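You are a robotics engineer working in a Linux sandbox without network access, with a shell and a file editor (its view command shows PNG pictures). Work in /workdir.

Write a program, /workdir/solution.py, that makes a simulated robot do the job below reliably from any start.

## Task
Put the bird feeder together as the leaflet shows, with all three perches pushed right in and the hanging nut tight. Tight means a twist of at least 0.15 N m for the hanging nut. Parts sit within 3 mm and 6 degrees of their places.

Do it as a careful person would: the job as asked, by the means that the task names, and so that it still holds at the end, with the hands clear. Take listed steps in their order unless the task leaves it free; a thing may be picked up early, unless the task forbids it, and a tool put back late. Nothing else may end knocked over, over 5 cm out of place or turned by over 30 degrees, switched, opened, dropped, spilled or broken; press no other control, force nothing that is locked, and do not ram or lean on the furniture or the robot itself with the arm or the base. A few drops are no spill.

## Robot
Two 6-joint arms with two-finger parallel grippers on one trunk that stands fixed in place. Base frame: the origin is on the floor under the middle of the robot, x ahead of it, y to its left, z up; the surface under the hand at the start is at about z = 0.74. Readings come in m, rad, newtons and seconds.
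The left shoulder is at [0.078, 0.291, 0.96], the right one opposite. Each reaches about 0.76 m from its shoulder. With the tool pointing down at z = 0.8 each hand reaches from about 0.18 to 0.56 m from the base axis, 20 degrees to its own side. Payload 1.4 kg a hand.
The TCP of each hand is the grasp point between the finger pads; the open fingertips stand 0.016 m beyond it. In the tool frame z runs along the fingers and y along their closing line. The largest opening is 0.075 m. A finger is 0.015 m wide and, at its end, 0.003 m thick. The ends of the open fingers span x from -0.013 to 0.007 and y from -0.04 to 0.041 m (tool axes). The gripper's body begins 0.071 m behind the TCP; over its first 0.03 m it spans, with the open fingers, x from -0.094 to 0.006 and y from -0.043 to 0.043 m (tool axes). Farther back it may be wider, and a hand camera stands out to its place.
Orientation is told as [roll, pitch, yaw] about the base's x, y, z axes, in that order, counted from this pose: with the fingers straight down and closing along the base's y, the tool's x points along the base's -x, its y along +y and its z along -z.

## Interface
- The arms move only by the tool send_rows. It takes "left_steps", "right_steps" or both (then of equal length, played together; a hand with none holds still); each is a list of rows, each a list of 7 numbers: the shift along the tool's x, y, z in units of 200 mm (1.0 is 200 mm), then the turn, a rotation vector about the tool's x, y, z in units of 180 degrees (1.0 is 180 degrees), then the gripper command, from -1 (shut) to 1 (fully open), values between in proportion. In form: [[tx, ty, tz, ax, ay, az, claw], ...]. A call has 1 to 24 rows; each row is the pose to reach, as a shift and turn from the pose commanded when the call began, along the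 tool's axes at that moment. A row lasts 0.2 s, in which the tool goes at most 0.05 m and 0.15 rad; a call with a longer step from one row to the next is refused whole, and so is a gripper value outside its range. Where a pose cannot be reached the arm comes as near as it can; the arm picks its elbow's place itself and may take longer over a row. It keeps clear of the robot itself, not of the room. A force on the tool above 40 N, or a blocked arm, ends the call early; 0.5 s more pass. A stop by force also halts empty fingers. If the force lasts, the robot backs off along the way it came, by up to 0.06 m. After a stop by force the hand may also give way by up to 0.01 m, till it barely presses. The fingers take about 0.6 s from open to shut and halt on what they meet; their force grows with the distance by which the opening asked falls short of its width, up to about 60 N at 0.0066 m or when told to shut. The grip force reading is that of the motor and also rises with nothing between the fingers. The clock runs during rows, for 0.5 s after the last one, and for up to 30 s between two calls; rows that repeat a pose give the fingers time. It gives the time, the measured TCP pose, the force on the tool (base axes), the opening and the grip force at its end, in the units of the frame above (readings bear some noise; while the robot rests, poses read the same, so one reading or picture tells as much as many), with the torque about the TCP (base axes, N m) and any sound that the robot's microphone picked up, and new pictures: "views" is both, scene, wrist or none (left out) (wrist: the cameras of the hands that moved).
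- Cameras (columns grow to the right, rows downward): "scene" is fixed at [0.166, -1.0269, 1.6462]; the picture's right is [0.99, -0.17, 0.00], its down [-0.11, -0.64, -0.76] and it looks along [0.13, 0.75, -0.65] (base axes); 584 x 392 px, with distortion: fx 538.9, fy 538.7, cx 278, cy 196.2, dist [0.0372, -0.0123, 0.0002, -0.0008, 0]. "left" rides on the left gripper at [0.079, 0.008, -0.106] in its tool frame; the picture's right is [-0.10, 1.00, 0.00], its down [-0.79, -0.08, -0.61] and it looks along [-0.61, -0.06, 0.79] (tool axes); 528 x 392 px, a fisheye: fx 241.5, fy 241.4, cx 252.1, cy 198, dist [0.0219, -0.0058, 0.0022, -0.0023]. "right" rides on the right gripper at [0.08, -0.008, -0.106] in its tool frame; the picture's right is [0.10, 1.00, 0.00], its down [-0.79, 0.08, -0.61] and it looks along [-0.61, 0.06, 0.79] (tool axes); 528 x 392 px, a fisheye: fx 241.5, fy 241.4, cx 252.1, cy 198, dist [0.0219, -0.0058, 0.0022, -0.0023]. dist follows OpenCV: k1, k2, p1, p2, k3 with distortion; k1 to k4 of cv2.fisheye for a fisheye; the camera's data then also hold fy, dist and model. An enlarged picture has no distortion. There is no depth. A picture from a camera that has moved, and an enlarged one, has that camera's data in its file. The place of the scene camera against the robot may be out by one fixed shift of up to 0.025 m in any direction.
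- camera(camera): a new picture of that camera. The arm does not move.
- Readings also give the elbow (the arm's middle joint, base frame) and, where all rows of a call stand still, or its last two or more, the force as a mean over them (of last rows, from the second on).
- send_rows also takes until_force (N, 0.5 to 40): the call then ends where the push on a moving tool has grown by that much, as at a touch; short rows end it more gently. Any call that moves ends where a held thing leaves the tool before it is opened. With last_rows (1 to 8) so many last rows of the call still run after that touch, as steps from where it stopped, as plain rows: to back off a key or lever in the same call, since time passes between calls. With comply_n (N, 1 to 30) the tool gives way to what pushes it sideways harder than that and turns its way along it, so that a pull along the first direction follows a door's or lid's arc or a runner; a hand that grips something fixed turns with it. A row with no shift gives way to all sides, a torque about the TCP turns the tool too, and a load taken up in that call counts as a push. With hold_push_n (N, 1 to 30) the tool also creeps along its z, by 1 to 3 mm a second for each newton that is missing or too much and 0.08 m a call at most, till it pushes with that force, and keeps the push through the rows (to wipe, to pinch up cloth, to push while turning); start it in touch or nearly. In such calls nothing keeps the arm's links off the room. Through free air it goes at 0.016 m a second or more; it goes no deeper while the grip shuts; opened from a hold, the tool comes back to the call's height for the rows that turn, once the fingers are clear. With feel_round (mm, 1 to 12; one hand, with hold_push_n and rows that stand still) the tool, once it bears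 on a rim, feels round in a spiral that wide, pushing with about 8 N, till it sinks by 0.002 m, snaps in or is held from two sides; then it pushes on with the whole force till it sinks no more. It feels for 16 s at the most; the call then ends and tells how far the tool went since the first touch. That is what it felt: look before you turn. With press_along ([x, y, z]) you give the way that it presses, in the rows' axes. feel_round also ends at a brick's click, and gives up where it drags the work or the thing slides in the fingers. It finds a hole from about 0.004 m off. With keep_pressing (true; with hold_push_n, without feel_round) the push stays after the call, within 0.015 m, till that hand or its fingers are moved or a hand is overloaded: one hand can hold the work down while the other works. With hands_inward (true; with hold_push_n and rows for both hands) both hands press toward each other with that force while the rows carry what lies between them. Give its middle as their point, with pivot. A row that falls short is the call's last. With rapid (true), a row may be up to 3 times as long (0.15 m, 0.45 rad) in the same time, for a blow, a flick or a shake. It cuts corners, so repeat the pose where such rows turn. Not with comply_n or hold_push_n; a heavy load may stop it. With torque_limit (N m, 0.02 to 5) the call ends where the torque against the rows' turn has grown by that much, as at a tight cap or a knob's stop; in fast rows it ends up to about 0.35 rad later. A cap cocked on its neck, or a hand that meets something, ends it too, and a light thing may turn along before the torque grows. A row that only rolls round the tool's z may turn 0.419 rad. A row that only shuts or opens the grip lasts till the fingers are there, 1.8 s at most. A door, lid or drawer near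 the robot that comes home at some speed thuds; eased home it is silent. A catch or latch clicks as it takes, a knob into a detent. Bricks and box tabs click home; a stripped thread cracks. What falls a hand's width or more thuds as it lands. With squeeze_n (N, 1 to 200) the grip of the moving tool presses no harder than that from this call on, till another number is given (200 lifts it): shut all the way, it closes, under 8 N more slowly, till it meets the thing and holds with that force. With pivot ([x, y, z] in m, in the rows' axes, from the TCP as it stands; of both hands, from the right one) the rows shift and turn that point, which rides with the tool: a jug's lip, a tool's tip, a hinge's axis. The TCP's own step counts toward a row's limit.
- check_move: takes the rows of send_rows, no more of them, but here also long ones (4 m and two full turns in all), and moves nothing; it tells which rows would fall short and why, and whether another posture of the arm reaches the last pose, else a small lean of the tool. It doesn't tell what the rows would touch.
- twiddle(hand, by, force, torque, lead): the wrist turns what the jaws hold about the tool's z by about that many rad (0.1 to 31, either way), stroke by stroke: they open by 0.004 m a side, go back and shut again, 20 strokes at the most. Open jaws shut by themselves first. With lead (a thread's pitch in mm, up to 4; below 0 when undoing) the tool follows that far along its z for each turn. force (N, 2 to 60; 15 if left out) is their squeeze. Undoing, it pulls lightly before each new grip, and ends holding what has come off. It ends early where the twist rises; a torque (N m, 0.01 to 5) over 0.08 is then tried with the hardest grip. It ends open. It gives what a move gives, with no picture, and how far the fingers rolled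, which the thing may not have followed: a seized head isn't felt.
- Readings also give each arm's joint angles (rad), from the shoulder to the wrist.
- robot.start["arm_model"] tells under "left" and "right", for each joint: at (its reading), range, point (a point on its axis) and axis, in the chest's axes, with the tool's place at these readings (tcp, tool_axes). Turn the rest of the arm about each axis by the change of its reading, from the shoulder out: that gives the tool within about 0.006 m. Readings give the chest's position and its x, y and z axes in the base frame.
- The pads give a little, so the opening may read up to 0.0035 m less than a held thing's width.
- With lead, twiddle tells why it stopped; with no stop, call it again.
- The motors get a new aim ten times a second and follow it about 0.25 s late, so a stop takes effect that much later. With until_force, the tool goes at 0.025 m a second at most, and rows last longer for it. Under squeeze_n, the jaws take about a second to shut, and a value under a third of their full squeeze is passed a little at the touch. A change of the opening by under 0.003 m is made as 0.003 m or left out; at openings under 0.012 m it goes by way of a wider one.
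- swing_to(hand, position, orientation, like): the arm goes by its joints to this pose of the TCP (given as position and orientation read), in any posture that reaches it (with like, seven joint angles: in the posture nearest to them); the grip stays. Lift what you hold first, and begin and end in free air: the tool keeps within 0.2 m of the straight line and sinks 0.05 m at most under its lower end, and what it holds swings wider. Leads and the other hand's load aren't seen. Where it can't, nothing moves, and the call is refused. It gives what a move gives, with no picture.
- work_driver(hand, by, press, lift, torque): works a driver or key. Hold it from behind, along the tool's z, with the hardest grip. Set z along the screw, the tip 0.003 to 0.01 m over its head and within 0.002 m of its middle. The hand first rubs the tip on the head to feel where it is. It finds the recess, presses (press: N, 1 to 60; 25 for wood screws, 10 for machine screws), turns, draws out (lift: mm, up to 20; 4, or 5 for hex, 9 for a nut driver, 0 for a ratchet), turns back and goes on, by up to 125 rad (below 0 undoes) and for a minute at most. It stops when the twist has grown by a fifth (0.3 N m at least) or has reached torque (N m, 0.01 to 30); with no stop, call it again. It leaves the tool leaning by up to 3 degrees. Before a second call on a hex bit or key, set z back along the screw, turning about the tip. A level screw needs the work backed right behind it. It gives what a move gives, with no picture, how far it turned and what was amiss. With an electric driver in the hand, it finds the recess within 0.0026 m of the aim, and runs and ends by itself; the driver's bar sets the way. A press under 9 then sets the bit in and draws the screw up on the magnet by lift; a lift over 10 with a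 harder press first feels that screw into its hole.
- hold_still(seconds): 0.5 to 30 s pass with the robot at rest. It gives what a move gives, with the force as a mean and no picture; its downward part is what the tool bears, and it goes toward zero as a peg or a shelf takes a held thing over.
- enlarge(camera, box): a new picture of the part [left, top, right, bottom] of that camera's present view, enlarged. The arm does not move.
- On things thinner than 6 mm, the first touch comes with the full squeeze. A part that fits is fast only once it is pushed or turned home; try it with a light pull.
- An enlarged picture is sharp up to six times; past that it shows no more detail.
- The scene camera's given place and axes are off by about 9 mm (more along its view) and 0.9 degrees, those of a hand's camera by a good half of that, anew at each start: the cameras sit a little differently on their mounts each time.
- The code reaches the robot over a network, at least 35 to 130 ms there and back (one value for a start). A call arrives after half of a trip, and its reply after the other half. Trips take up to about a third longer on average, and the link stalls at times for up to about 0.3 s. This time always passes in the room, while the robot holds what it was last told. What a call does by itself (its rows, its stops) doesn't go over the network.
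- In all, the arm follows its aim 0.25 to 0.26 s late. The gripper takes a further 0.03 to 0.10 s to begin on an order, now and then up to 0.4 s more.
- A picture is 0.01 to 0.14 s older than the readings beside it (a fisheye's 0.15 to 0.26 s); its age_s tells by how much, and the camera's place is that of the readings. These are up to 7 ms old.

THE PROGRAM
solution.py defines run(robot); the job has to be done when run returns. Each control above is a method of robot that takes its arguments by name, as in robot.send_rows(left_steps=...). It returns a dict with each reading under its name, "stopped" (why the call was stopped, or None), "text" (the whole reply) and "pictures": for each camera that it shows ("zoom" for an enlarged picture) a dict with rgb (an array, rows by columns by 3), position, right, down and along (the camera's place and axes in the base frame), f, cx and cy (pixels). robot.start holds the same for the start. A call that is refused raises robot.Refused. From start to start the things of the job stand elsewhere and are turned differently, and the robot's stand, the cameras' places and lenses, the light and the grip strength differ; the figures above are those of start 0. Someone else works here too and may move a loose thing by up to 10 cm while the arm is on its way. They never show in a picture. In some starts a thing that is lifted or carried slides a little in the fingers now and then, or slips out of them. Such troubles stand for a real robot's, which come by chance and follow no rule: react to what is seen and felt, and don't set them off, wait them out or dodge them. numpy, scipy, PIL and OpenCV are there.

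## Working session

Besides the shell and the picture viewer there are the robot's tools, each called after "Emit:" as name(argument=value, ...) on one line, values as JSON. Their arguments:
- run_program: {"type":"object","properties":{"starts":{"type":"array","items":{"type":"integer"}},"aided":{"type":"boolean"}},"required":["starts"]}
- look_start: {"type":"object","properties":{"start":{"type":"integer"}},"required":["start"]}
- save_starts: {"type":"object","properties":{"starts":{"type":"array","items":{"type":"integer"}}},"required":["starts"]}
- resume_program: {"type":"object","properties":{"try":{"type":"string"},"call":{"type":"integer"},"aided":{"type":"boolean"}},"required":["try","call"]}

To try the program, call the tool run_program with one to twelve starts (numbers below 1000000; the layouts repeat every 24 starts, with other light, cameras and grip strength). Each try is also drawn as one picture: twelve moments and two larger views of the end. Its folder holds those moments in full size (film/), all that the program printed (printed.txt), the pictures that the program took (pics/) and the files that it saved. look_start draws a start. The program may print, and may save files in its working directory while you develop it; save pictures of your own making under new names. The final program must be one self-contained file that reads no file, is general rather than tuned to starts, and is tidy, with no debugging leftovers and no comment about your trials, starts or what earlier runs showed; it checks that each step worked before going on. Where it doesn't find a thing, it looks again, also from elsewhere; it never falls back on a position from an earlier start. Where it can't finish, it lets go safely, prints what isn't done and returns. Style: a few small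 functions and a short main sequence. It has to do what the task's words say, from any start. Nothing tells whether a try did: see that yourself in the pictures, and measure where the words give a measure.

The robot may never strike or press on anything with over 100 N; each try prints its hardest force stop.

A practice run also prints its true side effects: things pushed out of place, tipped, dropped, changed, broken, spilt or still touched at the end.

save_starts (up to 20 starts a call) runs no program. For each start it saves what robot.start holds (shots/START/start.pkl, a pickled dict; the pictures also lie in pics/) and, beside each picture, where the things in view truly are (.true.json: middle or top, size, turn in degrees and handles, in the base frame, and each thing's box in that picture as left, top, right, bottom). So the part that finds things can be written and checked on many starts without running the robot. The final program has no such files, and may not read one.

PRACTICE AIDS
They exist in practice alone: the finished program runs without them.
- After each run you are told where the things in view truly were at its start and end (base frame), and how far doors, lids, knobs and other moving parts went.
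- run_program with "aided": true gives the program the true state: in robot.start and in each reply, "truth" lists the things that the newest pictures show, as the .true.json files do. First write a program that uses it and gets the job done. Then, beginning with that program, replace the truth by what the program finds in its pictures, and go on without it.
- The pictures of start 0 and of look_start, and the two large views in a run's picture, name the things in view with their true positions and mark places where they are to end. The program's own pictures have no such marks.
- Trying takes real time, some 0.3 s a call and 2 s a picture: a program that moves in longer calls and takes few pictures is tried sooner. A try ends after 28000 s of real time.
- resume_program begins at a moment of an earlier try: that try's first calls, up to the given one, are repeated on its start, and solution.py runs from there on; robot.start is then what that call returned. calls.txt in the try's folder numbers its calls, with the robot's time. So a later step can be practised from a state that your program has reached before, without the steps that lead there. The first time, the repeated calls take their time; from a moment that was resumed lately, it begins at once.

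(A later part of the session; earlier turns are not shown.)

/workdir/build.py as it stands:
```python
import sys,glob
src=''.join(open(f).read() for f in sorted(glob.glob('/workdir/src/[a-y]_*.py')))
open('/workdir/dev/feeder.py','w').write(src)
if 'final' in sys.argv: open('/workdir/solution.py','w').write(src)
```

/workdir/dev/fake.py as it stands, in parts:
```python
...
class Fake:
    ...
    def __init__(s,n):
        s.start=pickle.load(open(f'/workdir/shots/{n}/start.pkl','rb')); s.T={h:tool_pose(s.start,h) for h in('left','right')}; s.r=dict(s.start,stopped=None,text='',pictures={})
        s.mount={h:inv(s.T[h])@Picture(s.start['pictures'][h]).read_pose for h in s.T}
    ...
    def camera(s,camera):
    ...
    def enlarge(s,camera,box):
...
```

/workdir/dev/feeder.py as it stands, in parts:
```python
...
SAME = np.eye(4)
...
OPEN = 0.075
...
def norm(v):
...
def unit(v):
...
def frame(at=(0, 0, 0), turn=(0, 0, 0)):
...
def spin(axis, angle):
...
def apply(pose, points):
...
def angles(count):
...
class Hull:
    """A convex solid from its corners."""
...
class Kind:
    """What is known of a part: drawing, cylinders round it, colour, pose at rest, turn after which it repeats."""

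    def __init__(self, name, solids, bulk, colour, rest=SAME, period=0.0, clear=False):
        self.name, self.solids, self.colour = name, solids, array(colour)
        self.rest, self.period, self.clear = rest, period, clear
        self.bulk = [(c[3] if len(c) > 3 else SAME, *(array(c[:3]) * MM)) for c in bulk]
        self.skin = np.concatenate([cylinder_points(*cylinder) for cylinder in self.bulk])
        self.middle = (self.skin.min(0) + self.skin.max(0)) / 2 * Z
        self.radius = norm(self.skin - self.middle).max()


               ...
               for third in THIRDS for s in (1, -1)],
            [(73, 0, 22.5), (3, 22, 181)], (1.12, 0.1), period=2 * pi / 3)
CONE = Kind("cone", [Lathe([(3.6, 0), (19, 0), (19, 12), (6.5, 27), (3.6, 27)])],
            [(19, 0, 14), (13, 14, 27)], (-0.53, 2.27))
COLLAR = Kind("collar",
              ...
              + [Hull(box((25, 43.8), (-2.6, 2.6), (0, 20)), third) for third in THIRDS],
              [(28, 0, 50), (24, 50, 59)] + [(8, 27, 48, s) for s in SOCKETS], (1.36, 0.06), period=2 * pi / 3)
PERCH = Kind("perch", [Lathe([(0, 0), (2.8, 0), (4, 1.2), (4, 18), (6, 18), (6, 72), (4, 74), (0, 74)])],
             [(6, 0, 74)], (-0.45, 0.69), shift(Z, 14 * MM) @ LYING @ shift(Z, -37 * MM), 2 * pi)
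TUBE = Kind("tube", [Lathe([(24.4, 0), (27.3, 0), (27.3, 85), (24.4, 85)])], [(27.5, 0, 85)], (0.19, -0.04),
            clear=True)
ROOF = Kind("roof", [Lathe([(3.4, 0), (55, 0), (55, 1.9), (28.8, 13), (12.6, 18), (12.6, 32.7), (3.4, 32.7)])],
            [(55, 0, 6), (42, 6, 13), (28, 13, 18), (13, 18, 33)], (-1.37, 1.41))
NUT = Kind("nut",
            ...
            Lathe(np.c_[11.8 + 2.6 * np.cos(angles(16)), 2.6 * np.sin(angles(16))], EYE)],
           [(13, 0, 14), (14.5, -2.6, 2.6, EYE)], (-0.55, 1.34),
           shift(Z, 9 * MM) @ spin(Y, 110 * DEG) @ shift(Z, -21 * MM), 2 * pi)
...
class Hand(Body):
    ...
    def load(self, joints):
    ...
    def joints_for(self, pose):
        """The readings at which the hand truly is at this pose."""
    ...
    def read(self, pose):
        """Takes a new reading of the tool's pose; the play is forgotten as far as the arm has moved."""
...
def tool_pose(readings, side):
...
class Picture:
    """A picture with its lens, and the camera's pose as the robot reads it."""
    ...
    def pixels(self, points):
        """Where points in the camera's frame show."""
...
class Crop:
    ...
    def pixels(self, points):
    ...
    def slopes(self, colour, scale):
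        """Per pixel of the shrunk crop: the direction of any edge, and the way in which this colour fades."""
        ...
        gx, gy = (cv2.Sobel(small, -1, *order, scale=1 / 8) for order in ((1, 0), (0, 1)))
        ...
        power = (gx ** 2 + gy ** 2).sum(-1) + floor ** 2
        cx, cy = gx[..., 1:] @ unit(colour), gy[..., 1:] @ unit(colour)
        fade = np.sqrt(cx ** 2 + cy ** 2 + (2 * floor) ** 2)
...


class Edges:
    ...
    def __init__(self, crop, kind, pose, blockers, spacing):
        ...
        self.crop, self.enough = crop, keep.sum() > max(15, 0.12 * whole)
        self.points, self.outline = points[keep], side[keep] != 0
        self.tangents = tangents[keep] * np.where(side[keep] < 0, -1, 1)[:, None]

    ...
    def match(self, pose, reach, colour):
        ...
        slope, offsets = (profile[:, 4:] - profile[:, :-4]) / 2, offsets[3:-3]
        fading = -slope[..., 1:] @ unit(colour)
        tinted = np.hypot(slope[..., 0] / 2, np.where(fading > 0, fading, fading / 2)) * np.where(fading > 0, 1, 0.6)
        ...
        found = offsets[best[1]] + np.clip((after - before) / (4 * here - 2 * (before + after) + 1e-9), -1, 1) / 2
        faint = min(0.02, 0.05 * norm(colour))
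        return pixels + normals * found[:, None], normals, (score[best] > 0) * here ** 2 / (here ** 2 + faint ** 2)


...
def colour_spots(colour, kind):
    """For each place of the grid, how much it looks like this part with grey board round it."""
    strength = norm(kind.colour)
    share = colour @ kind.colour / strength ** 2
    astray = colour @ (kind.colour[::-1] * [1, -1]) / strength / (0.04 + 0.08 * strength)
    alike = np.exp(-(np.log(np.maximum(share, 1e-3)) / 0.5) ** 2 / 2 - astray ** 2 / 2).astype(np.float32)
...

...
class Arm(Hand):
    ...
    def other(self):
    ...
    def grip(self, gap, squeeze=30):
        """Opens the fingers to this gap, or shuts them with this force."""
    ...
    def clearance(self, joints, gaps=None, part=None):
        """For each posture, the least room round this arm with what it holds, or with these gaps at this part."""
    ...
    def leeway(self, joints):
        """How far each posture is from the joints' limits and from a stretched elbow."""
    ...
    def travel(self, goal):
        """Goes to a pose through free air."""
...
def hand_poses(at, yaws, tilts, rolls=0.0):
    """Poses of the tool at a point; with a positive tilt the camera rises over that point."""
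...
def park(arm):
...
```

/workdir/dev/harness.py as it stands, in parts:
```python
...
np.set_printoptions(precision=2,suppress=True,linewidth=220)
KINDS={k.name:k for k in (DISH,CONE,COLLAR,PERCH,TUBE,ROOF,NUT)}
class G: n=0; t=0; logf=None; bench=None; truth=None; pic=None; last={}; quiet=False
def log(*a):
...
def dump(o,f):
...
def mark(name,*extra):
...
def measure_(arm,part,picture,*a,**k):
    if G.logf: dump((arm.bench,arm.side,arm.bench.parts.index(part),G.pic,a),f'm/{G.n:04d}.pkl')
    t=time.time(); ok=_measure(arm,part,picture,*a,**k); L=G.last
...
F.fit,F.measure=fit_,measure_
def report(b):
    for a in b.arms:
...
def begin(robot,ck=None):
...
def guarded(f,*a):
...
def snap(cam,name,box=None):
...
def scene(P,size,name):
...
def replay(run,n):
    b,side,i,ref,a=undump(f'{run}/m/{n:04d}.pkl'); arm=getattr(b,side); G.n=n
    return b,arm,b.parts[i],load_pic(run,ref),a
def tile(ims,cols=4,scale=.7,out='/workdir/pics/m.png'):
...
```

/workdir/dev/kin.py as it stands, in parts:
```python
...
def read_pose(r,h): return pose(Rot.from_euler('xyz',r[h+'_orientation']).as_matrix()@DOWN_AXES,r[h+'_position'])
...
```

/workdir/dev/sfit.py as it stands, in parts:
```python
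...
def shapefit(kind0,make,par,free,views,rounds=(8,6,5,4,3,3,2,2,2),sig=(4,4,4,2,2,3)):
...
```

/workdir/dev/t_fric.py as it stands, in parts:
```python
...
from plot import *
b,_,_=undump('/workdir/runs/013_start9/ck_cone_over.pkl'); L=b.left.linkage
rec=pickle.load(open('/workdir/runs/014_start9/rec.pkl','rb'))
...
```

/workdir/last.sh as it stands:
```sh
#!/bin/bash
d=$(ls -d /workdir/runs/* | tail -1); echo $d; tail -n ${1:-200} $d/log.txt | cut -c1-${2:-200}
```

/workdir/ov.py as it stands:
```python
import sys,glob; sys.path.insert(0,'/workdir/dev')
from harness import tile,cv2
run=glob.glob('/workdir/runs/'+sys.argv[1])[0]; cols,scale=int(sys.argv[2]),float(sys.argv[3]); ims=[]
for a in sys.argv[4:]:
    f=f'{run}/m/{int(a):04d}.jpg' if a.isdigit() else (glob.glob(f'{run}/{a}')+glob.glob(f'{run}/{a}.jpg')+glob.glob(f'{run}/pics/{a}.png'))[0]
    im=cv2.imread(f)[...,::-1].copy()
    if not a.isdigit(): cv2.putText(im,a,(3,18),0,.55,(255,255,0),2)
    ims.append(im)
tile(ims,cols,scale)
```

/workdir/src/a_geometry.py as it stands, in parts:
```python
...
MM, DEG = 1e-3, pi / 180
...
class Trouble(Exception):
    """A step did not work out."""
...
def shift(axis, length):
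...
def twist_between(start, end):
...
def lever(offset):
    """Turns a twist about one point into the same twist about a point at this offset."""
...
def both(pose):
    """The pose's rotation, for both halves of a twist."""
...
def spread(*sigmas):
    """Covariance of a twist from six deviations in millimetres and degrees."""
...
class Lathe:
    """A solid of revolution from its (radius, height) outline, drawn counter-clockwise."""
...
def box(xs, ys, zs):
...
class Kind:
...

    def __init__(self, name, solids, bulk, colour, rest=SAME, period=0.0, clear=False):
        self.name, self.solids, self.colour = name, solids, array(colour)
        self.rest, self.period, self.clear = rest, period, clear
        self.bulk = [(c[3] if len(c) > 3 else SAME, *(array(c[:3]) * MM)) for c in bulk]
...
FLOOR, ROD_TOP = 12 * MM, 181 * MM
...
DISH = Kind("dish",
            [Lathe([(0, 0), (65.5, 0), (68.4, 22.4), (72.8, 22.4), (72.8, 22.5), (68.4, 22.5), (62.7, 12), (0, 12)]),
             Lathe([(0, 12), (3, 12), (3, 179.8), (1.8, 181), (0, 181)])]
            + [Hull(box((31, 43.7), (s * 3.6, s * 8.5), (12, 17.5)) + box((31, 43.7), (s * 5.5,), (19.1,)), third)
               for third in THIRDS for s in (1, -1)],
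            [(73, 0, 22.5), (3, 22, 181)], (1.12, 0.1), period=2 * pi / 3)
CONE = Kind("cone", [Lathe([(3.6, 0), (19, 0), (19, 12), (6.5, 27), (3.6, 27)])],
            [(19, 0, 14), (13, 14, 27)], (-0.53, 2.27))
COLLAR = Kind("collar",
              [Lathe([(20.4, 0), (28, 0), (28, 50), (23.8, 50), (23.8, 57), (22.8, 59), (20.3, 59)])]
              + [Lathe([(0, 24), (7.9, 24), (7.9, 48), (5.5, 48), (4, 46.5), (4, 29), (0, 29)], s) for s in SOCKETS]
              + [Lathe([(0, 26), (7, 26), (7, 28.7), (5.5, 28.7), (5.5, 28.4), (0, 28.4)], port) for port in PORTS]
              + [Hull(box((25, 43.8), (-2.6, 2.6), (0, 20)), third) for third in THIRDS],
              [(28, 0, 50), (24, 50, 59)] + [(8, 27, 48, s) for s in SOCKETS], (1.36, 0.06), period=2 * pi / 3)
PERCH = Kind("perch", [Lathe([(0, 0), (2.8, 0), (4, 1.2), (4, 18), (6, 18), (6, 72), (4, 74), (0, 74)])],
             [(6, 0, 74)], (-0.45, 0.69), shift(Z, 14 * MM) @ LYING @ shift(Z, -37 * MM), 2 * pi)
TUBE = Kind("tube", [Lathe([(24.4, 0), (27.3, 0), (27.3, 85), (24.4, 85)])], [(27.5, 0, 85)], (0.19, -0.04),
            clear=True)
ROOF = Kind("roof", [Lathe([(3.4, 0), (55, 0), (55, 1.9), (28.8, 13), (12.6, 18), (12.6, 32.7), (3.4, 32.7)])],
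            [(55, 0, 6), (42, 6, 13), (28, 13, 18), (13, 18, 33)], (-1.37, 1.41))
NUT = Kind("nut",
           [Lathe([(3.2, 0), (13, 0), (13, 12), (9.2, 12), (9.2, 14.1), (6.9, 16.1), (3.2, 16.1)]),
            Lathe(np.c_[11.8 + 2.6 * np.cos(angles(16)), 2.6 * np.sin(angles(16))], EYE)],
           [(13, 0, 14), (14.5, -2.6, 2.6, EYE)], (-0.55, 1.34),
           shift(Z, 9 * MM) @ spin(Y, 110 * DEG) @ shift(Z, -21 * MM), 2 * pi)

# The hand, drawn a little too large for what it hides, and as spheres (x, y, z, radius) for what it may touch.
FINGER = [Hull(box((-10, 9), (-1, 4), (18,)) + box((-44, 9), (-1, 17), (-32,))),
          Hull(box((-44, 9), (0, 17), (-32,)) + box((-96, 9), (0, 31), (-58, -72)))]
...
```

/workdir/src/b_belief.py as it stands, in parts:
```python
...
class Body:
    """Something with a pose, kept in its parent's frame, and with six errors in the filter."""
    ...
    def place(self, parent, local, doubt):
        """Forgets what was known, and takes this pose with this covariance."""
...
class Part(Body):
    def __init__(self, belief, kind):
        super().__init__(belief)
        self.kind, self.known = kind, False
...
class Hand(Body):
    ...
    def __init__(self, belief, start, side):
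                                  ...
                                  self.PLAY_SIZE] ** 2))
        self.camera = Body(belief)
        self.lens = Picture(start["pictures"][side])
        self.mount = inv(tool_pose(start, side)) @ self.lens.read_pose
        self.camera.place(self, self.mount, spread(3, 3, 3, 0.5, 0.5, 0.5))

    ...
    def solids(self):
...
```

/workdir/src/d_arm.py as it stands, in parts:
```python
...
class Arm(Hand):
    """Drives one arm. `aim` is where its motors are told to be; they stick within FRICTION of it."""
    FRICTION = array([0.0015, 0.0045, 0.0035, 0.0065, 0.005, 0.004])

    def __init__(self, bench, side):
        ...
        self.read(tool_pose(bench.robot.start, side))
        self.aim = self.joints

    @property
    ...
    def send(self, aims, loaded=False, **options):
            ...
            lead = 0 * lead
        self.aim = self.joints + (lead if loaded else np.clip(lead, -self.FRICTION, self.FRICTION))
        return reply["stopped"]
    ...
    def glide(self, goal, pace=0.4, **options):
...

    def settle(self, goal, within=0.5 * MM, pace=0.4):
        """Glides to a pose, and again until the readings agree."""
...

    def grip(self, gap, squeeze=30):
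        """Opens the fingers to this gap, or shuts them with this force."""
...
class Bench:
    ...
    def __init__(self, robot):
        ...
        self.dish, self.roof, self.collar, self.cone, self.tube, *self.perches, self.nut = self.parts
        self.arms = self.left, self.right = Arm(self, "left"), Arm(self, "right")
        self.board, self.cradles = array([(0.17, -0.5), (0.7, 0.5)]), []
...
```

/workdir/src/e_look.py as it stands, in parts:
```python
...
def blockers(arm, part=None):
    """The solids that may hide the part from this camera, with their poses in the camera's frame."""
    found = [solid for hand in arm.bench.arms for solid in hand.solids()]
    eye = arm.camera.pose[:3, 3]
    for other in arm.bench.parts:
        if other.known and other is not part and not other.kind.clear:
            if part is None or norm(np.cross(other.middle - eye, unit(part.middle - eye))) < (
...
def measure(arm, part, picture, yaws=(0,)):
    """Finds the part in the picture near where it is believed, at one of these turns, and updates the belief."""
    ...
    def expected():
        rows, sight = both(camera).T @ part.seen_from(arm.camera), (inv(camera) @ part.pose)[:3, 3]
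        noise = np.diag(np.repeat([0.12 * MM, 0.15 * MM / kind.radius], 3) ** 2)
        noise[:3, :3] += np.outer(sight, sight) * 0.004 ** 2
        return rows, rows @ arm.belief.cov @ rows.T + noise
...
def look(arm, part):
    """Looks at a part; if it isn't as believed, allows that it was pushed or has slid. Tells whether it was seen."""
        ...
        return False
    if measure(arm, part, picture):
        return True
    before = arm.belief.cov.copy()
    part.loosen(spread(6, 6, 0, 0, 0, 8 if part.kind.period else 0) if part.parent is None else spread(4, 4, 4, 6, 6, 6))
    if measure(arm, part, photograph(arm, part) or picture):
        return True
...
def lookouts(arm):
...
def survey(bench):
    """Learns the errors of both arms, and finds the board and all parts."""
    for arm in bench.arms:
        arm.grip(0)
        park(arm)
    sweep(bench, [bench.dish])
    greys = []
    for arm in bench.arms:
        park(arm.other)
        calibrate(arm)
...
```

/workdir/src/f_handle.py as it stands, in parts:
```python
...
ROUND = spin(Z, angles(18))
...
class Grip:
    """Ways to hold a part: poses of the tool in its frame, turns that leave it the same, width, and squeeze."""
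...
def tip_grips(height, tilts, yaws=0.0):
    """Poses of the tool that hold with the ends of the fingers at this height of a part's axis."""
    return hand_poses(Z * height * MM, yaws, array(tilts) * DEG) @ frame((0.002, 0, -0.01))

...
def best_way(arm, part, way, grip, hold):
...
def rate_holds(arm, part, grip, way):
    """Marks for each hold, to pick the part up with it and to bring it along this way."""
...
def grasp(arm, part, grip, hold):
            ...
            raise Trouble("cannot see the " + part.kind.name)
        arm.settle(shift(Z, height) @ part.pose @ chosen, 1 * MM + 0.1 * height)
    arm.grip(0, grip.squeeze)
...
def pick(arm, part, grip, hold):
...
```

```bash
cd /workdir; cat > solution.py <<'E'
import sys; sys.path.insert(0,'/workdir/dev')
from harness import *
def shot(arm,P,half,name):
    u=arm.lens.pixels(apply(inv(arm.camera.pose),P[None]))[0]; u=np.clip(u,half,arm.lens.size-half-1)
    pic=Picture(arm.bench.robot.enlarge(camera=arm.side,box=np.r_[u-half,u+half].astype(int).tolist())['pictures']['zoom'])
    arm.read(pic.read_pose@inv(arm.mount))
    pickle.dump((pic,arm.camera.pose,arm.pose,arm.other.pose,arm.mount,arm.gap),open(name+'.pkl','wb')); cv2.imwrite(name+'.jpg',pic.rgb[...,::-1])
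def go(b):
    for arm in b.arms:
        arm.travel(hand_poses((.4,.3 if arm is b.left else -.3,.9),0,0)[0]); arm.grip(OPEN)
        shot(arm,apply(arm.pose,array([0,0,-.005])),100,arm.side+'_open')
        for s in (1,-1): shot(arm,apply(arm.pose,array([0,s*.04,0])),44,arm.side+'_%d'%s)
    arm,o=b.left,b.right; o.grip(0); park(o); arm.travel(hand_poses((.4,.13,.95),0,0)[0])
    aimed=frame(-o.mount[:3,3]-.2*unit(array([-.25,0,1])))
    at=apply(arm.pose,array([-.01,-.04,-.01]))
    P=hand_poses(at,angles(36),np.arange(-1.5,.61,.1),np.arange(-1.2,1.3,.2))@aimed
    J=o.joints_for(P); ok=np.flatnonzero(o.leeway(J)>.1); ok=ok[o.clearance(J[ok])>.03]; P=P[ok]
    d=unit((P@o.mount)[:,:3,3]-at); o.travel(P[(d@array([0,-1,0])).argmax()]); log((d@array([0,-1,0])).max())
    shot(o,at,70,'side')
def run(robot):
    b=begin(robot,'/workdir/runs/011_start9/ck_survey.pkl'); guarded(go,b)
E
```

```text
(no output)
```

Emit:
resume_program(try="011_start9", call=49)

```text
start 9: the program ran to its end; ended at 127 s after 15 calls; force stops 0; side effects: none; picture: runs/018_start9/film.png
truly, at the start (base frame, m): feeder dish middle [0.296, 0.043, 0.84], turned 131.0 degrees; seed cone middle [0.241, 0.199, 0.762], turned -175.0 degrees; port collar middle [0.27, 0.307, 0.778], turned 85.0 degrees; perch middle [0.308, -0.151, 0.763], turned -90.0 degrees; perch middle [0.309, -0.211, 0.763], turned -90.0 degrees; perch middle [0.309, -0.271, 0.763], turned -90.0 degrees; seed tube middle [0.372, 0.2, 0.791], turned -163.0 degrees; feeder roof middle [0.461, -0.164, 0.765], turned -109.0 degrees; hanging nut middle [0.42, -0.306, 0.758], turned -112.0 degrees; bird feeder parts board middle [0.376, 0.019, 0.751], turned -90.0 degrees; bird feeder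 leaflet middle [0.71, 0.114, 0.873], turned -103.0 degrees
truly, at the end (base frame, m): feeder dish middle [0.296, 0.043, 0.84], turned 131.0 degrees; seed cone middle [0.241, 0.199, 0.762], turned -175.0 degrees; port collar middle [0.27, 0.307, 0.778], turned 85.0 degrees; perch middle [0.308, -0.151, 0.763], turned -90.0 degrees; perch middle [0.309, -0.211, 0.763], turned -90.0 degrees; perch middle [0.309, -0.271, 0.763], turned -90.0 degrees; seed tube middle [0.372, 0.2, 0.791], turned -163.0 degrees; feeder roof middle [0.461, -0.164, 0.765], turned -109.0 degrees; hanging nut middle [0.42, -0.306, 0.758], turned -112.0 degrees; bird feeder parts board middle [0.376, 0.019, 0.751], turned -90.0 degrees; bird feeder leaflet middle [0.71, 0.114, 0.873], turned -103.0 degrees
```

```bash
cd /workdir; ./last.sh 15; python3 ov.py 018_start9 3 1.0 left_open left_1 left_-1 right_open side
```

```text
/workdir/runs/018_start9
  49    0.0 resumed /workdir/runs/011_start9/ck_survey.pkl
  63  126.6 0.9996667426280877
```

View /workdir/pics/m.png

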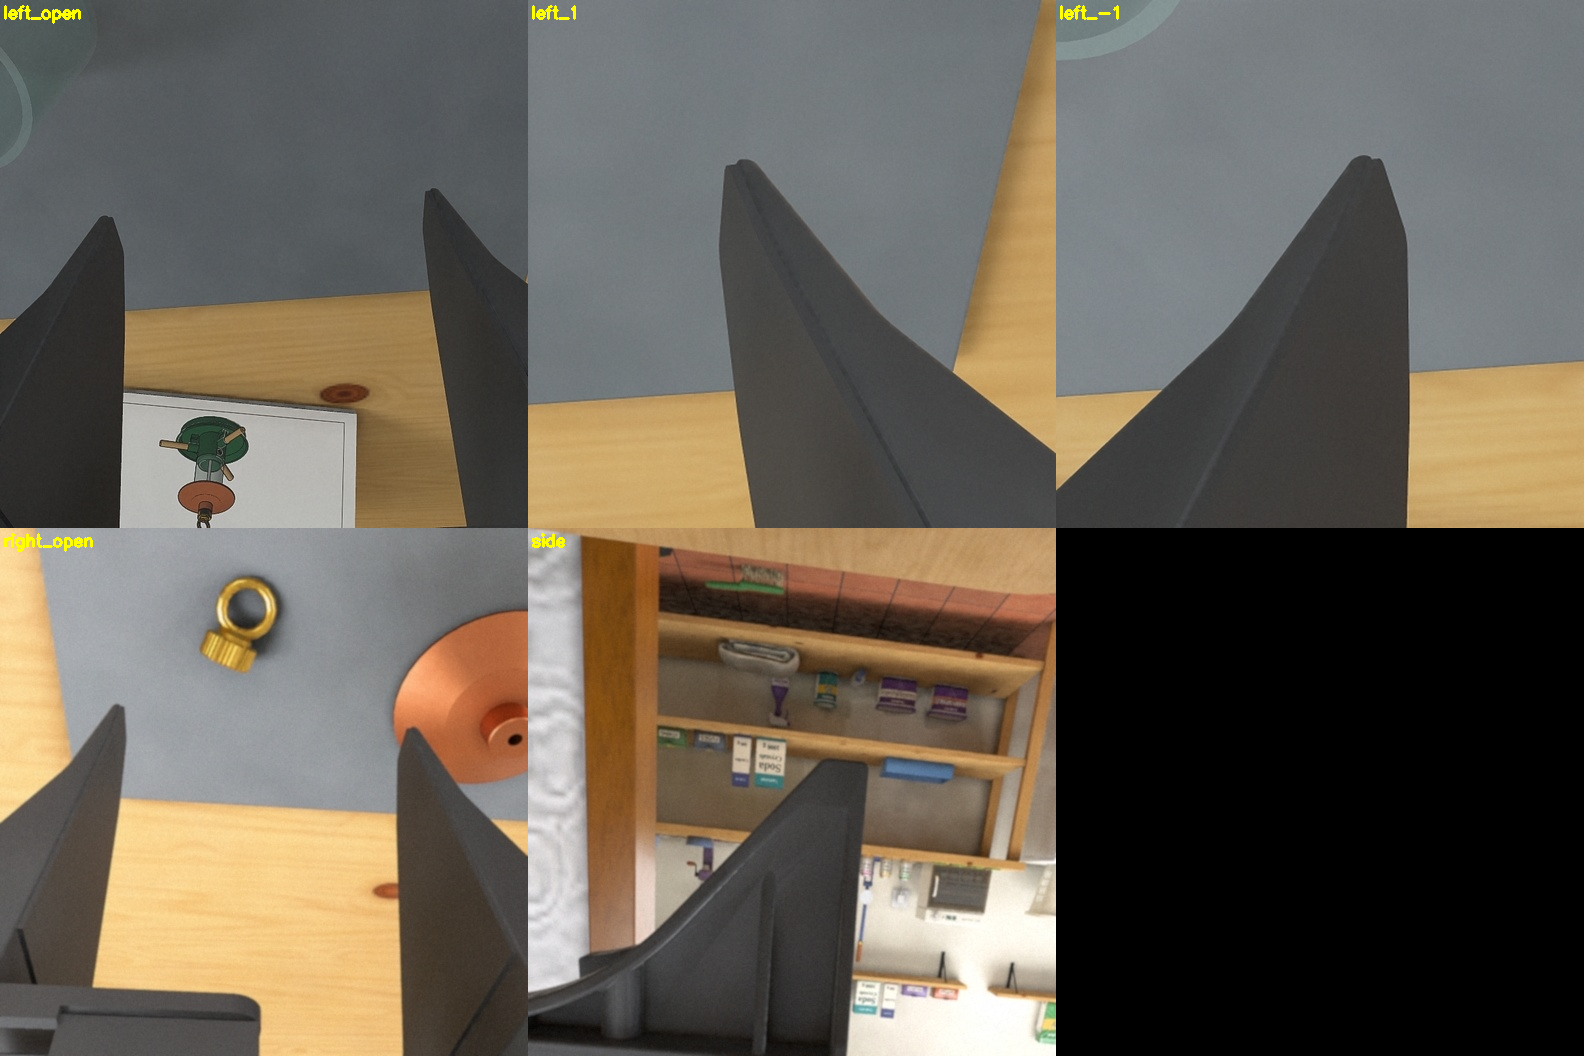

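```bash
cd /workdir; python3 - <<'E'
s=open('src/a_geometry.py').read()
s=s.replace('''    """What is known of a part: drawing, cylinders round it, colour, pose at rest, turn after which it repeats."""
''','''    """What is known of a part: its drawing, cylinders round it, how its colour stands out from grey,
    its pose at rest, and the turn after which it repeats."""
''')
for c in ('(1.12, 0.1)','(-0.53, 2.27)','(1.36, 0.06)','(-0.45, 0.69)','(0.19, -0.04)','(-1.37, 1.41)','(-0.55, 1.34)'):
    assert c in s; s=s.replace(c,'(0, '+c[1:])
open('src/a_geometry.py','w').write(s)
s=open('src/c_vision.py').read()
s=s.replace("cx, cy = gx[..., 1:] @ unit(colour), gy[..., 1:] @ unit(colour)","cx, cy = gx @ unit(colour), gy @ unit(colour)")
s=s.replace("fading = -slope[..., 1:] @ unit(colour)","fading = -slope @ unit(colour)")
s=s.replace("points[keep], side[keep] != 0","points[keep], (side[keep] != 0) & kind.colour.any()")
s=s.replace("faint = min(0.02, 0.05 * norm(colour))","faint = np.clip(0.05 * norm(colour), 0.01, 0.02)")
s=s.replace('''    strength = norm(kind.colour)
    share = colour @ kind.colour / strength ** 2
    astray = colour @ (kind.colour[::-1] * [1, -1])''','''    tint, strength = kind.colour[1:], norm(kind.colour)
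    share = colour @ tint / strength ** 2
    astray = colour @ (tint[::-1] * [1, -1])''')
open('src/c_vision.py','w').write(s)
E
python3 build.py; cat > dev/t_fing.py <<'E'
import sys; sys.path.insert(0,'/workdir/dev')
from sfit import *
def make(p):
    return [Hull([(x,s*(37.5+y),z) for x,y,z in [(p.xf,0,p.z),(p.xb,0,p.z),(p.xf,p.t1,p.z),(p.xb,p.t1,p.z),(p.xf+p.df,0,-12),(p.xb2,0,-12),(p.xf+p.df,p.t2,-12),(p.xb2,p.t1,-12)]]) for s in (1,-1)]
par=dict(xf=5,xb=-5,z=16,t1=3,t2=9,xb2=-26,df=0)
K=Kind('fingers',make(NS(**par)),[(18,-46,46,spin(X,pi/2))],(-1,0,0))
views=[]
for n in range(24):
    st=pickle.load(open(f'/workdir/shots/{n}/start.pkl','rb'))
    for h in('left','right'):
        pic=Picture(st['pictures'][h]); views.append((pic,pic.read_pose,tool_pose(st,h)))
for h in ('left','right'):
    pic,C,P,_,mount,gap=pickle.load(open(f'/workdir/runs/018_start9/{h}_open.pkl','rb')); views.append((pic,mount,SAME))
import feeder
E0=Hull.edges
def edges(s,eye,step):
    r=E0(s,eye,step); k=r[0][:,2]>-.0119; return tuple(x[k] for x in r)
Hull.edges=edges
par,ims=shapefit(K,make,par,['xf','xb','z','t1','t2','xb2'],views,rounds=(5,4,3,3,2,2),sig=(3,3,3,.5,.5,.5))
tile(ims[-2:]+ims[:4],3,1.0)
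E
timeout 500 python3 dev/t_fing.py
```

```text
fingers {'xf': 5.7, 'xb': -6.33, 'z': 15.41, 't1': 2.34, 't2': 7.36, 'xb2': -27.16, 'df': 0.0} 
 sd [0.35 0.39 0.39 0.07 0.1  0.46] agree [0.91 0.93 0.91 0.85 0.86 0.96 0.88 0.91 0.87 0.95 0.92 0.9  0.94 0.95 0.96 0.96 0.91 0.93 0.95 0.93 0.96 0.96 0.91 0.93 0.73 0.96 0.95 0.92 0.84 0.86 0.95 0.95 0.94 0.96 0.87 0.91 0.82 0.93 0.87 0.94 0.93 0.95 0.92
 0.87 0.87 0.93 0.85 0.91 0.91 0.92] 
 range ratio [102.   98.4 100.9  93.5  98.9  99.4 103.  100.4 105.8  97.6  99.4  99.3 101.3 102.2 101.4  99.  101.4  97.8  94.2 103.4 100.7 100.7  97.3  98.5  98.8  99.9  96.6  95.7 100.  105.1  95.1 104.1 102.3 105.3 100.1  98.7
  97.4  95.8 106.3 101.5 102.7 102.  100.8 106.2  98.2 101.1  95.8  96.9  95.2 104.4]
```

View /workdir/pics/m.png

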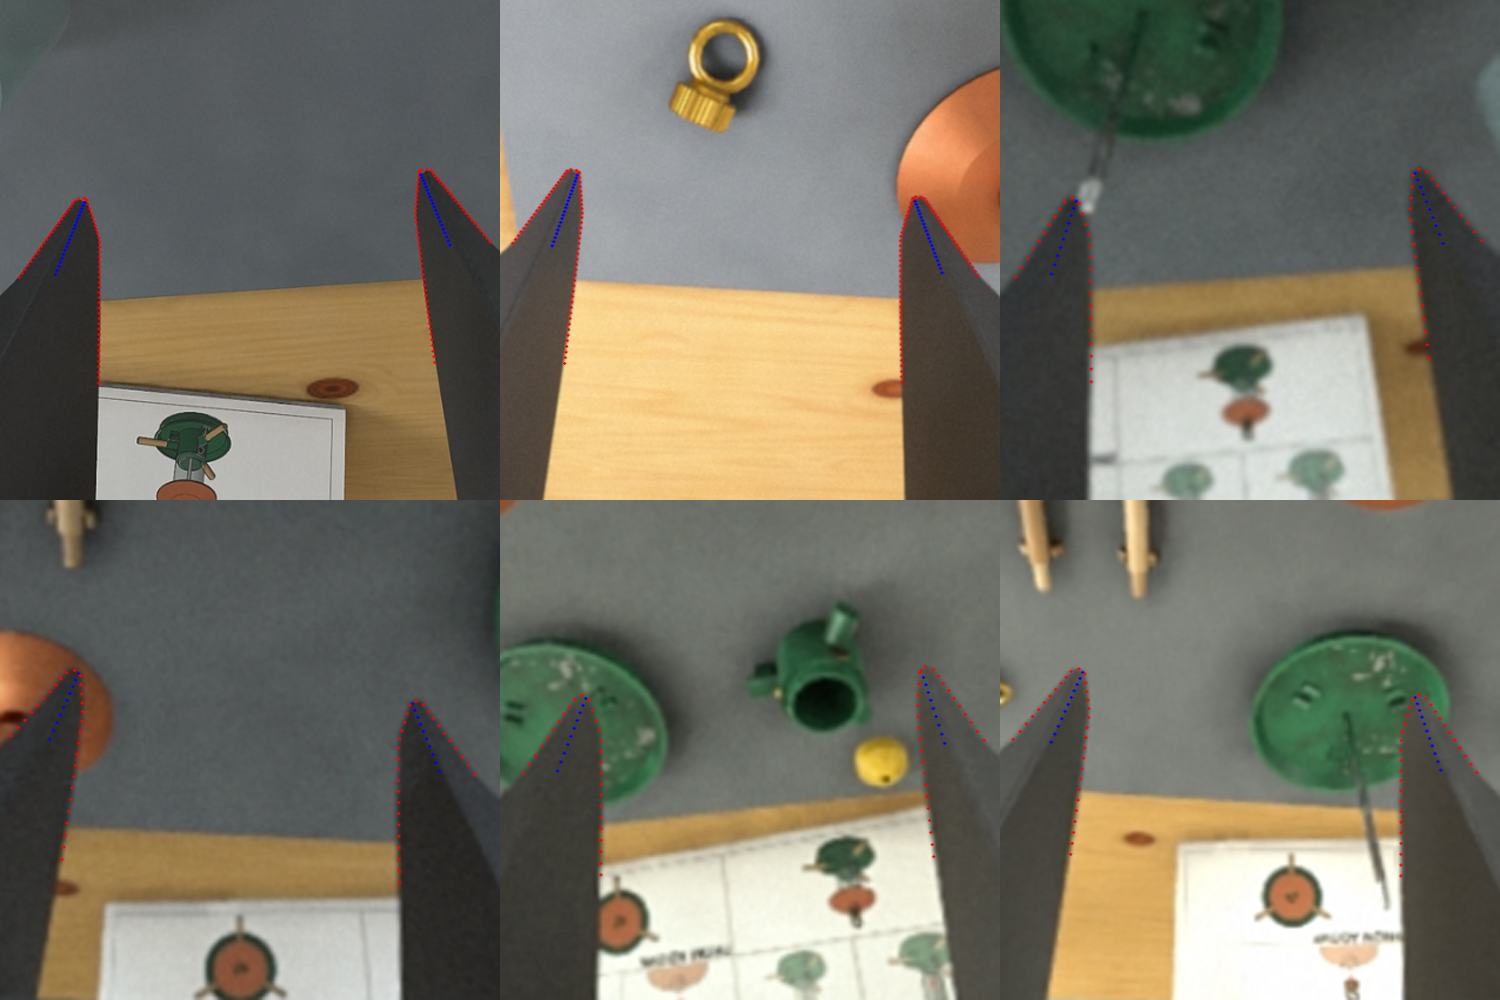

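```bash
cd /workdir; python3 - <<'E'
def sub(f,*pairs):
    s=open(f).read()
    for a,b in zip(pairs[::2],pairs[1::2]):
        assert a in s,(f,a); s=s.replace(a,b)
    open(f,'w').write(s)
open('dev/ed.py','w').write('''def sub(f,*pairs):
    f='/workdir/'+f; s=open(f).read()
    for a,b in zip(pairs[::2],pairs[1::2]):
        assert a in s,(f,a); s=s.replace(a,b)
    open(f,'w').write(s)
def cut(f,a,b,new):
    f='/workdir/'+f; s=open(f).read(); i=s.index(a); j=s.index(b,i) if b else len(s); open(f,'w').write(s[:i]+new+s[j:])
''')
sub('src/a_geometry.py',
 "period=0.0, clear=False):","period=0.0, clear=False, cut=-1.0):",
 "self.rest, self.period, self.clear = rest, period, clear","self.rest, self.period, self.clear, self.cut = rest, period, clear, cut",
 "its pose at rest, and the turn after which it repeats.","its pose at rest, the turn after which it repeats, and the height at which its drawing is cut off.",
 "\n# The hand, drawn",'''ROD = Kind("rod", [Lathe([(0, -41), (2.9, -41), (2.9, -1.2), (1.8, 0), (0, 0)])], [(3, -40, 0)], (0, 0, 0), cut=-0.04)
TIPS = Kind("fingertips",
            [Hull(box((6, -6), (s * 37.5, s * 39.8), (16,)) + box((6,), (s * 37.5, s * 44.9), (-11.4,))
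                  + box((-26.9,), (s * 37.5, s * 39.8), (-11.4,))) for s in (1, -1)],
            [(18, -46, 46, spin(X, pi / 2))], (-1, 0, 0), cut=-0.011)

# The hand, drawn''')
sub('src/c_vision.py',"> 0.15)\n","> 0.15) & (points[:, 2] > kind.cut)\n")
sub('src/b_belief.py',
 '''    def __init__(self, belief, kind):
        super().__init__(belief)''','''    def __init__(self, belief, kind, parent=None, local=SAME):
        super().__init__(belief, parent, local)''',
 "self.camera = Body(belief)","self.camera, self.tips = Body(belief), Part(belief, TIPS, self)",
 "self.camera.place(self, self.mount, spread(3, 3, 3, 0.5, 0.5, 0.5))","self.camera.place(self, self.mount, both(self.mount) @ spread(3, 3, 5, 0.5, 0.5, 0.5) @ both(self.mount).T)")
sub('src/d_arm.py',
 '''they stick within FRICTION of it."""
    FRICTION = array([0.0015, 0.0045, 0.0035, 0.0065, 0.005, 0.004])
''','''they stick within `friction` of it."""
''',
 "self.aim = self.joints\n","self.aim, self.friction = self.joints, array([3, 8, 5.5, 6, 6.5, 6]) / 1000\n",
 "self.FRICTION","self.friction",
 "        self.arms = self.left","        self.rod = Part(self.belief, ROD, self.dish, shift(Z, ROD_TOP))\n        self.arms = self.left")
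s=open('src/d_arm.py').read(); a=s.index('    def settle('); b=s.index('    def grip(')
s=s[:a]+'''    def settle(self, goal, within=MM, point=np.zeros(3), axis=Z, tries=6):
        """Glides to a pose, and again until this point of the tool is close to its place, above all across the axis."""
        for _ in range(tries):
            miss = apply(goal, point) - apply(self.pose, point)
            if max(norm(np.cross(miss, axis)), norm(miss) / 2, 0.05 * norm(twist_between(self.pose, goal)[3:])) < within:
                return
            target, lead = self.joints_for(goal), self.aim - self.joints
            way = np.sign(target - self.joints)
            if stopped := self.glide(goal):
                raise Trouble("the %s arm was stopped: %s" % (self.side, stopped))
            short = np.clip((target - self.joints) * way, -0.01, 0.01) * (way * lead < 0)
            self.friction = np.clip(self.friction + 0.12 * short, 0.001, 0.016)

'''+s[b:]; open('src/d_arm.py','w').write(s)
sub('src/e_look.py',
 "for hand in arm.bench.arms for solid in hand.solids()]","for hand in arm.bench.arms if part is not hand.tips for solid in hand.solids()]",
 "if other.known and other is not part and not other.kind.clear:","if other.known and other is not (part.parent if part is arm.bench.rod else part) and not other.kind.clear:",
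 '''        rows, sight = both(camera).T @ part.seen_from(arm.camera), (inv(camera) @ part.pose)[:3, 3]
        noise = np.diag(np.repeat([0.12 * MM, 0.15 * MM / kind.radius], 3) ** 2)
''','''        rows, sight = both(camera).T @ part.seen_from(arm.camera), apply(inv(camera), part.middle)
        to_origin = lever((inv(camera) @ part.pose)[:3, 3] - sight)
        noise = to_origin @ np.diag(np.repeat([0.12 * MM, 0.15 * MM / kind.radius], 3) ** 2) @ to_origin.T
''',
 '''    if measure(arm, part, picture):
        return True
    before''','''    if measure(arm, part, picture):
        return True
    if part not in arm.bench.parts:
        return False
    before''',
 '''    for arm in bench.arms:
        arm.grip(0)
        park(arm)
''','''    for arm in bench.arms:
        for pose in lookouts(arm)[1::-1]:
            arm.travel(pose)
            if look(arm, arm.tips):
                break
        arm.grip(0)
''')
sub('dev/harness.py',"(DISH,CONE,COLLAR,PERCH,TUBE,ROOF,NUT)}","(DISH,CONE,COLLAR,PERCH,TUBE,ROOF,NUT,ROD,TIPS)}",
 "arm.bench.parts.index(part)","arm.belief.bodies.index(part)","b.parts[i],load","b.belief.bodies[i],load",
 "def report(b):","""U=np.repeat([1e3,1/DEG],3)
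def rel(a,c):
    J=both(c.pose).T@a.seen_from(c); return twist_between(SAME,inv(c.pose)@a.pose)*U, np.sqrt(np.diag(J@a.belief.cov@J.T))*U
def report(b):""")
sub('src/f_handle.py',"1 * MM + 0.1 * height)","1.3 * MM + 0.1 * height)","frame((0.002, 0, -0.01))","shift(Z, -0.01)")
E
cat >> src/f_handle.py <<'E'


def watch(arm, point, side, distance=0.19):
    """Brings the camera to see a point as nearly as it can from this side or the opposite one, and a little above."""
    aimed = frame(-arm.mount[:3, 3] - distance * unit(array([-0.25, 0, 1])))
    poses = hand_poses(point, angles(18), np.arange(-1.3, 0.61, 0.16), np.arange(-0.9, 1, 0.3)) @ aimed
    joints, seen_from = arm.joints_for(poses), unit((poses @ arm.mount)[:, :3, 3] - point)
    marks = abs(seen_from @ side) - abs(seen_from[:, 2] - 0.25) - 0.05 * norm(joints - arm.joints)
    usable = np.flatnonzero(arm.leeway(joints) > 0.1)
    usable = usable[arm.clearance(joints[usable]) > 0.03]
    arm.travel(poses[usable[marks[usable].argmax()]])
E
python3 build.py
cat > solution.py <<'E'
import sys; sys.path.insert(0,'/workdir/dev')
from harness import *
def go(b):
    survey(b); report(b); mark('survey')
    arm,part=b.left,b.cone
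    g=Grip(tip_grips(9.5,(12,16,20)),ROUND,38,35)
    way=b.dish.pose@shift(Z,array([.189,.12,.06]))
    m=rate_holds(arm,part,g,way); log('marks',m)
    park(b.right); pick(arm,part,g,g.poses[m.argmax()]); log('gap',arm.gap,'in hand',twist_between(inv(g.poses[m.argmax()]),part.local)[:3]*1e3)
    mark('cone_held')
    way=b.dish.pose@shift(Z,array([.189,.12,.06]))
    st=best_way(arm,part,way,g,inv(part.local)); turn=inv(way[0])@st[0]@part.local
    goal=lambda h:b.dish.pose@shift(Z,h)@turn@inv(part.local)
    arm.travel(goal(.2)@shift(X,-.035))
    look(arm,part); look(arm,b.dish); log('rel',*rel(part,b.rod)); look(arm,b.rod); log('rel',*rel(part,b.rod))
    arm.glide(goal(.19)); look(arm,part); look(arm,b.dish); log('rel',*rel(part,b.rod))
    o=b.right; watch(o,b.rod.pose[:3,3],arm.pose[:3,1]); snap('right','side')
    look(o,b.rod); look(o,part); log('rel',*rel(part,b.rod)); mark('cone_over')
    for k in range(4):
        arm.settle(goal(.184),.6*MM,part.local[:3,3]); look(o,b.rod); look(o,part); log('rel',*rel(part,b.rod))
        arm.glide(goal(.175),.25); log('down',rel(part,b.rod)[0],arm.force)
        if rel(part,b.rod)[0][2]<-2.5: break
        arm.glide(goal(.187))
    else: return
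    for h in (.165,.15,.12,.09,.06,.05,.04,.03):
        arm.glide(goal(h),.25); log(h,'miss',twist_between(arm.pose,goal(h))*U,'F',arm.force,'rod in tool',apply(inv(arm.pose),b.rod.pose[:3,3])*1e3)
        if h in(.165,.06,.03): snap('right','side%d'%(h*1e3)); mark('cone%d'%(h*1e3))
        if abs(twist_between(arm.pose,goal(h))[2])>.006: break
    scene(b.dish.middle,.3,'sc'); mark('cone_low')
def run(robot):
    b=begin(robot); guarded(go,b)
E
```

```text
(no output)
```

Emit:
run_program(starts=[9])

```text
start 9: the program ran to its end; ended at 125 s after 68 calls; force stops 0; side effects: bf cone is still touched; picture: runs/019_start9/film.png
truly, at the start (base frame, m): feeder dish middle [0.296, 0.043, 0.84], turned 131.0 degrees; seed cone middle [0.241, 0.199, 0.762], turned -175.0 degrees; port collar middle [0.27, 0.307, 0.778], turned 85.0 degrees; perch middle [0.308, -0.151, 0.763], turned -90.0 degrees; perch middle [0.309, -0.211, 0.763], turned -90.0 degrees; perch middle [0.309, -0.271, 0.763], turned -90.0 degrees; seed tube middle [0.372, 0.2, 0.791], turned -163.0 degrees; feeder roof middle [0.461, -0.164, 0.765], turned -109.0 degrees; hanging nut middle [0.42, -0.306, 0.758], turned -112.0 degrees; bird feeder parts board middle [0.376, 0.019, 0.751], turned -90.0 degrees; bird feeder leaflet middle [0.71, 0.114, 0.873], turned -103.0 degrees
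truly, at the end (base frame, m): feeder dish middle [0.296, 0.043, 0.84], turned 131.0 degrees; seed cone middle [0.294, 0.042, 0.954], turned 86.0 degrees; port collar middle [0.351, 0.296, 0.778], turned 84.0 degrees; perch middle [0.308, -0.151, 0.763], turned -90.0 degrees; perch middle [0.309, -0.211, 0.763], turned -90.0 degrees; perch middle [0.309, -0.271, 0.763], turned -90.0 degrees; seed tube middle [0.372, 0.2, 0.791], turned -163.0 degrees; feeder roof middle [0.461, -0.164, 0.765], turned -109.0 degrees; hanging nut middle [0.42, -0.306, 0.758], turned -112.0 degrees; bird feeder parts board middle [0.376, 0.019, 0.751], turned -90.0 degrees; sponge middle [0.535, -0.655, 0.896]; bird feeder leaflet middle [0.71, 0.114, 0.873], turned -103.0 degrees; coffee bean beaker middle [0.39, -0.75, 0.92], turned 90.0 degrees
Traceback (most recent call last):
  File "/workdir/dev/harness.py", line 82, in guarded
    try: f(*a)
         ~^^^^
  File "solution.py", line 17, in go
    o=b.right; watch(o,b.rod.pose[:3,3],arm.pose[:3,1]); snap('right','side')
               ~~~~~^^^^^^^^^^^^^^^^^^^^^^^^^^^^^^^^^^^
  File "/workdir/dev/feeder.py", line 1164, in watch
    arm.travel(poses[usable[marks[usable].argmax()]])
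                            ~~~~~~~~~~~~~~~~~~~~^^
ValueError: attempt to get argmax of an empty sequence
```

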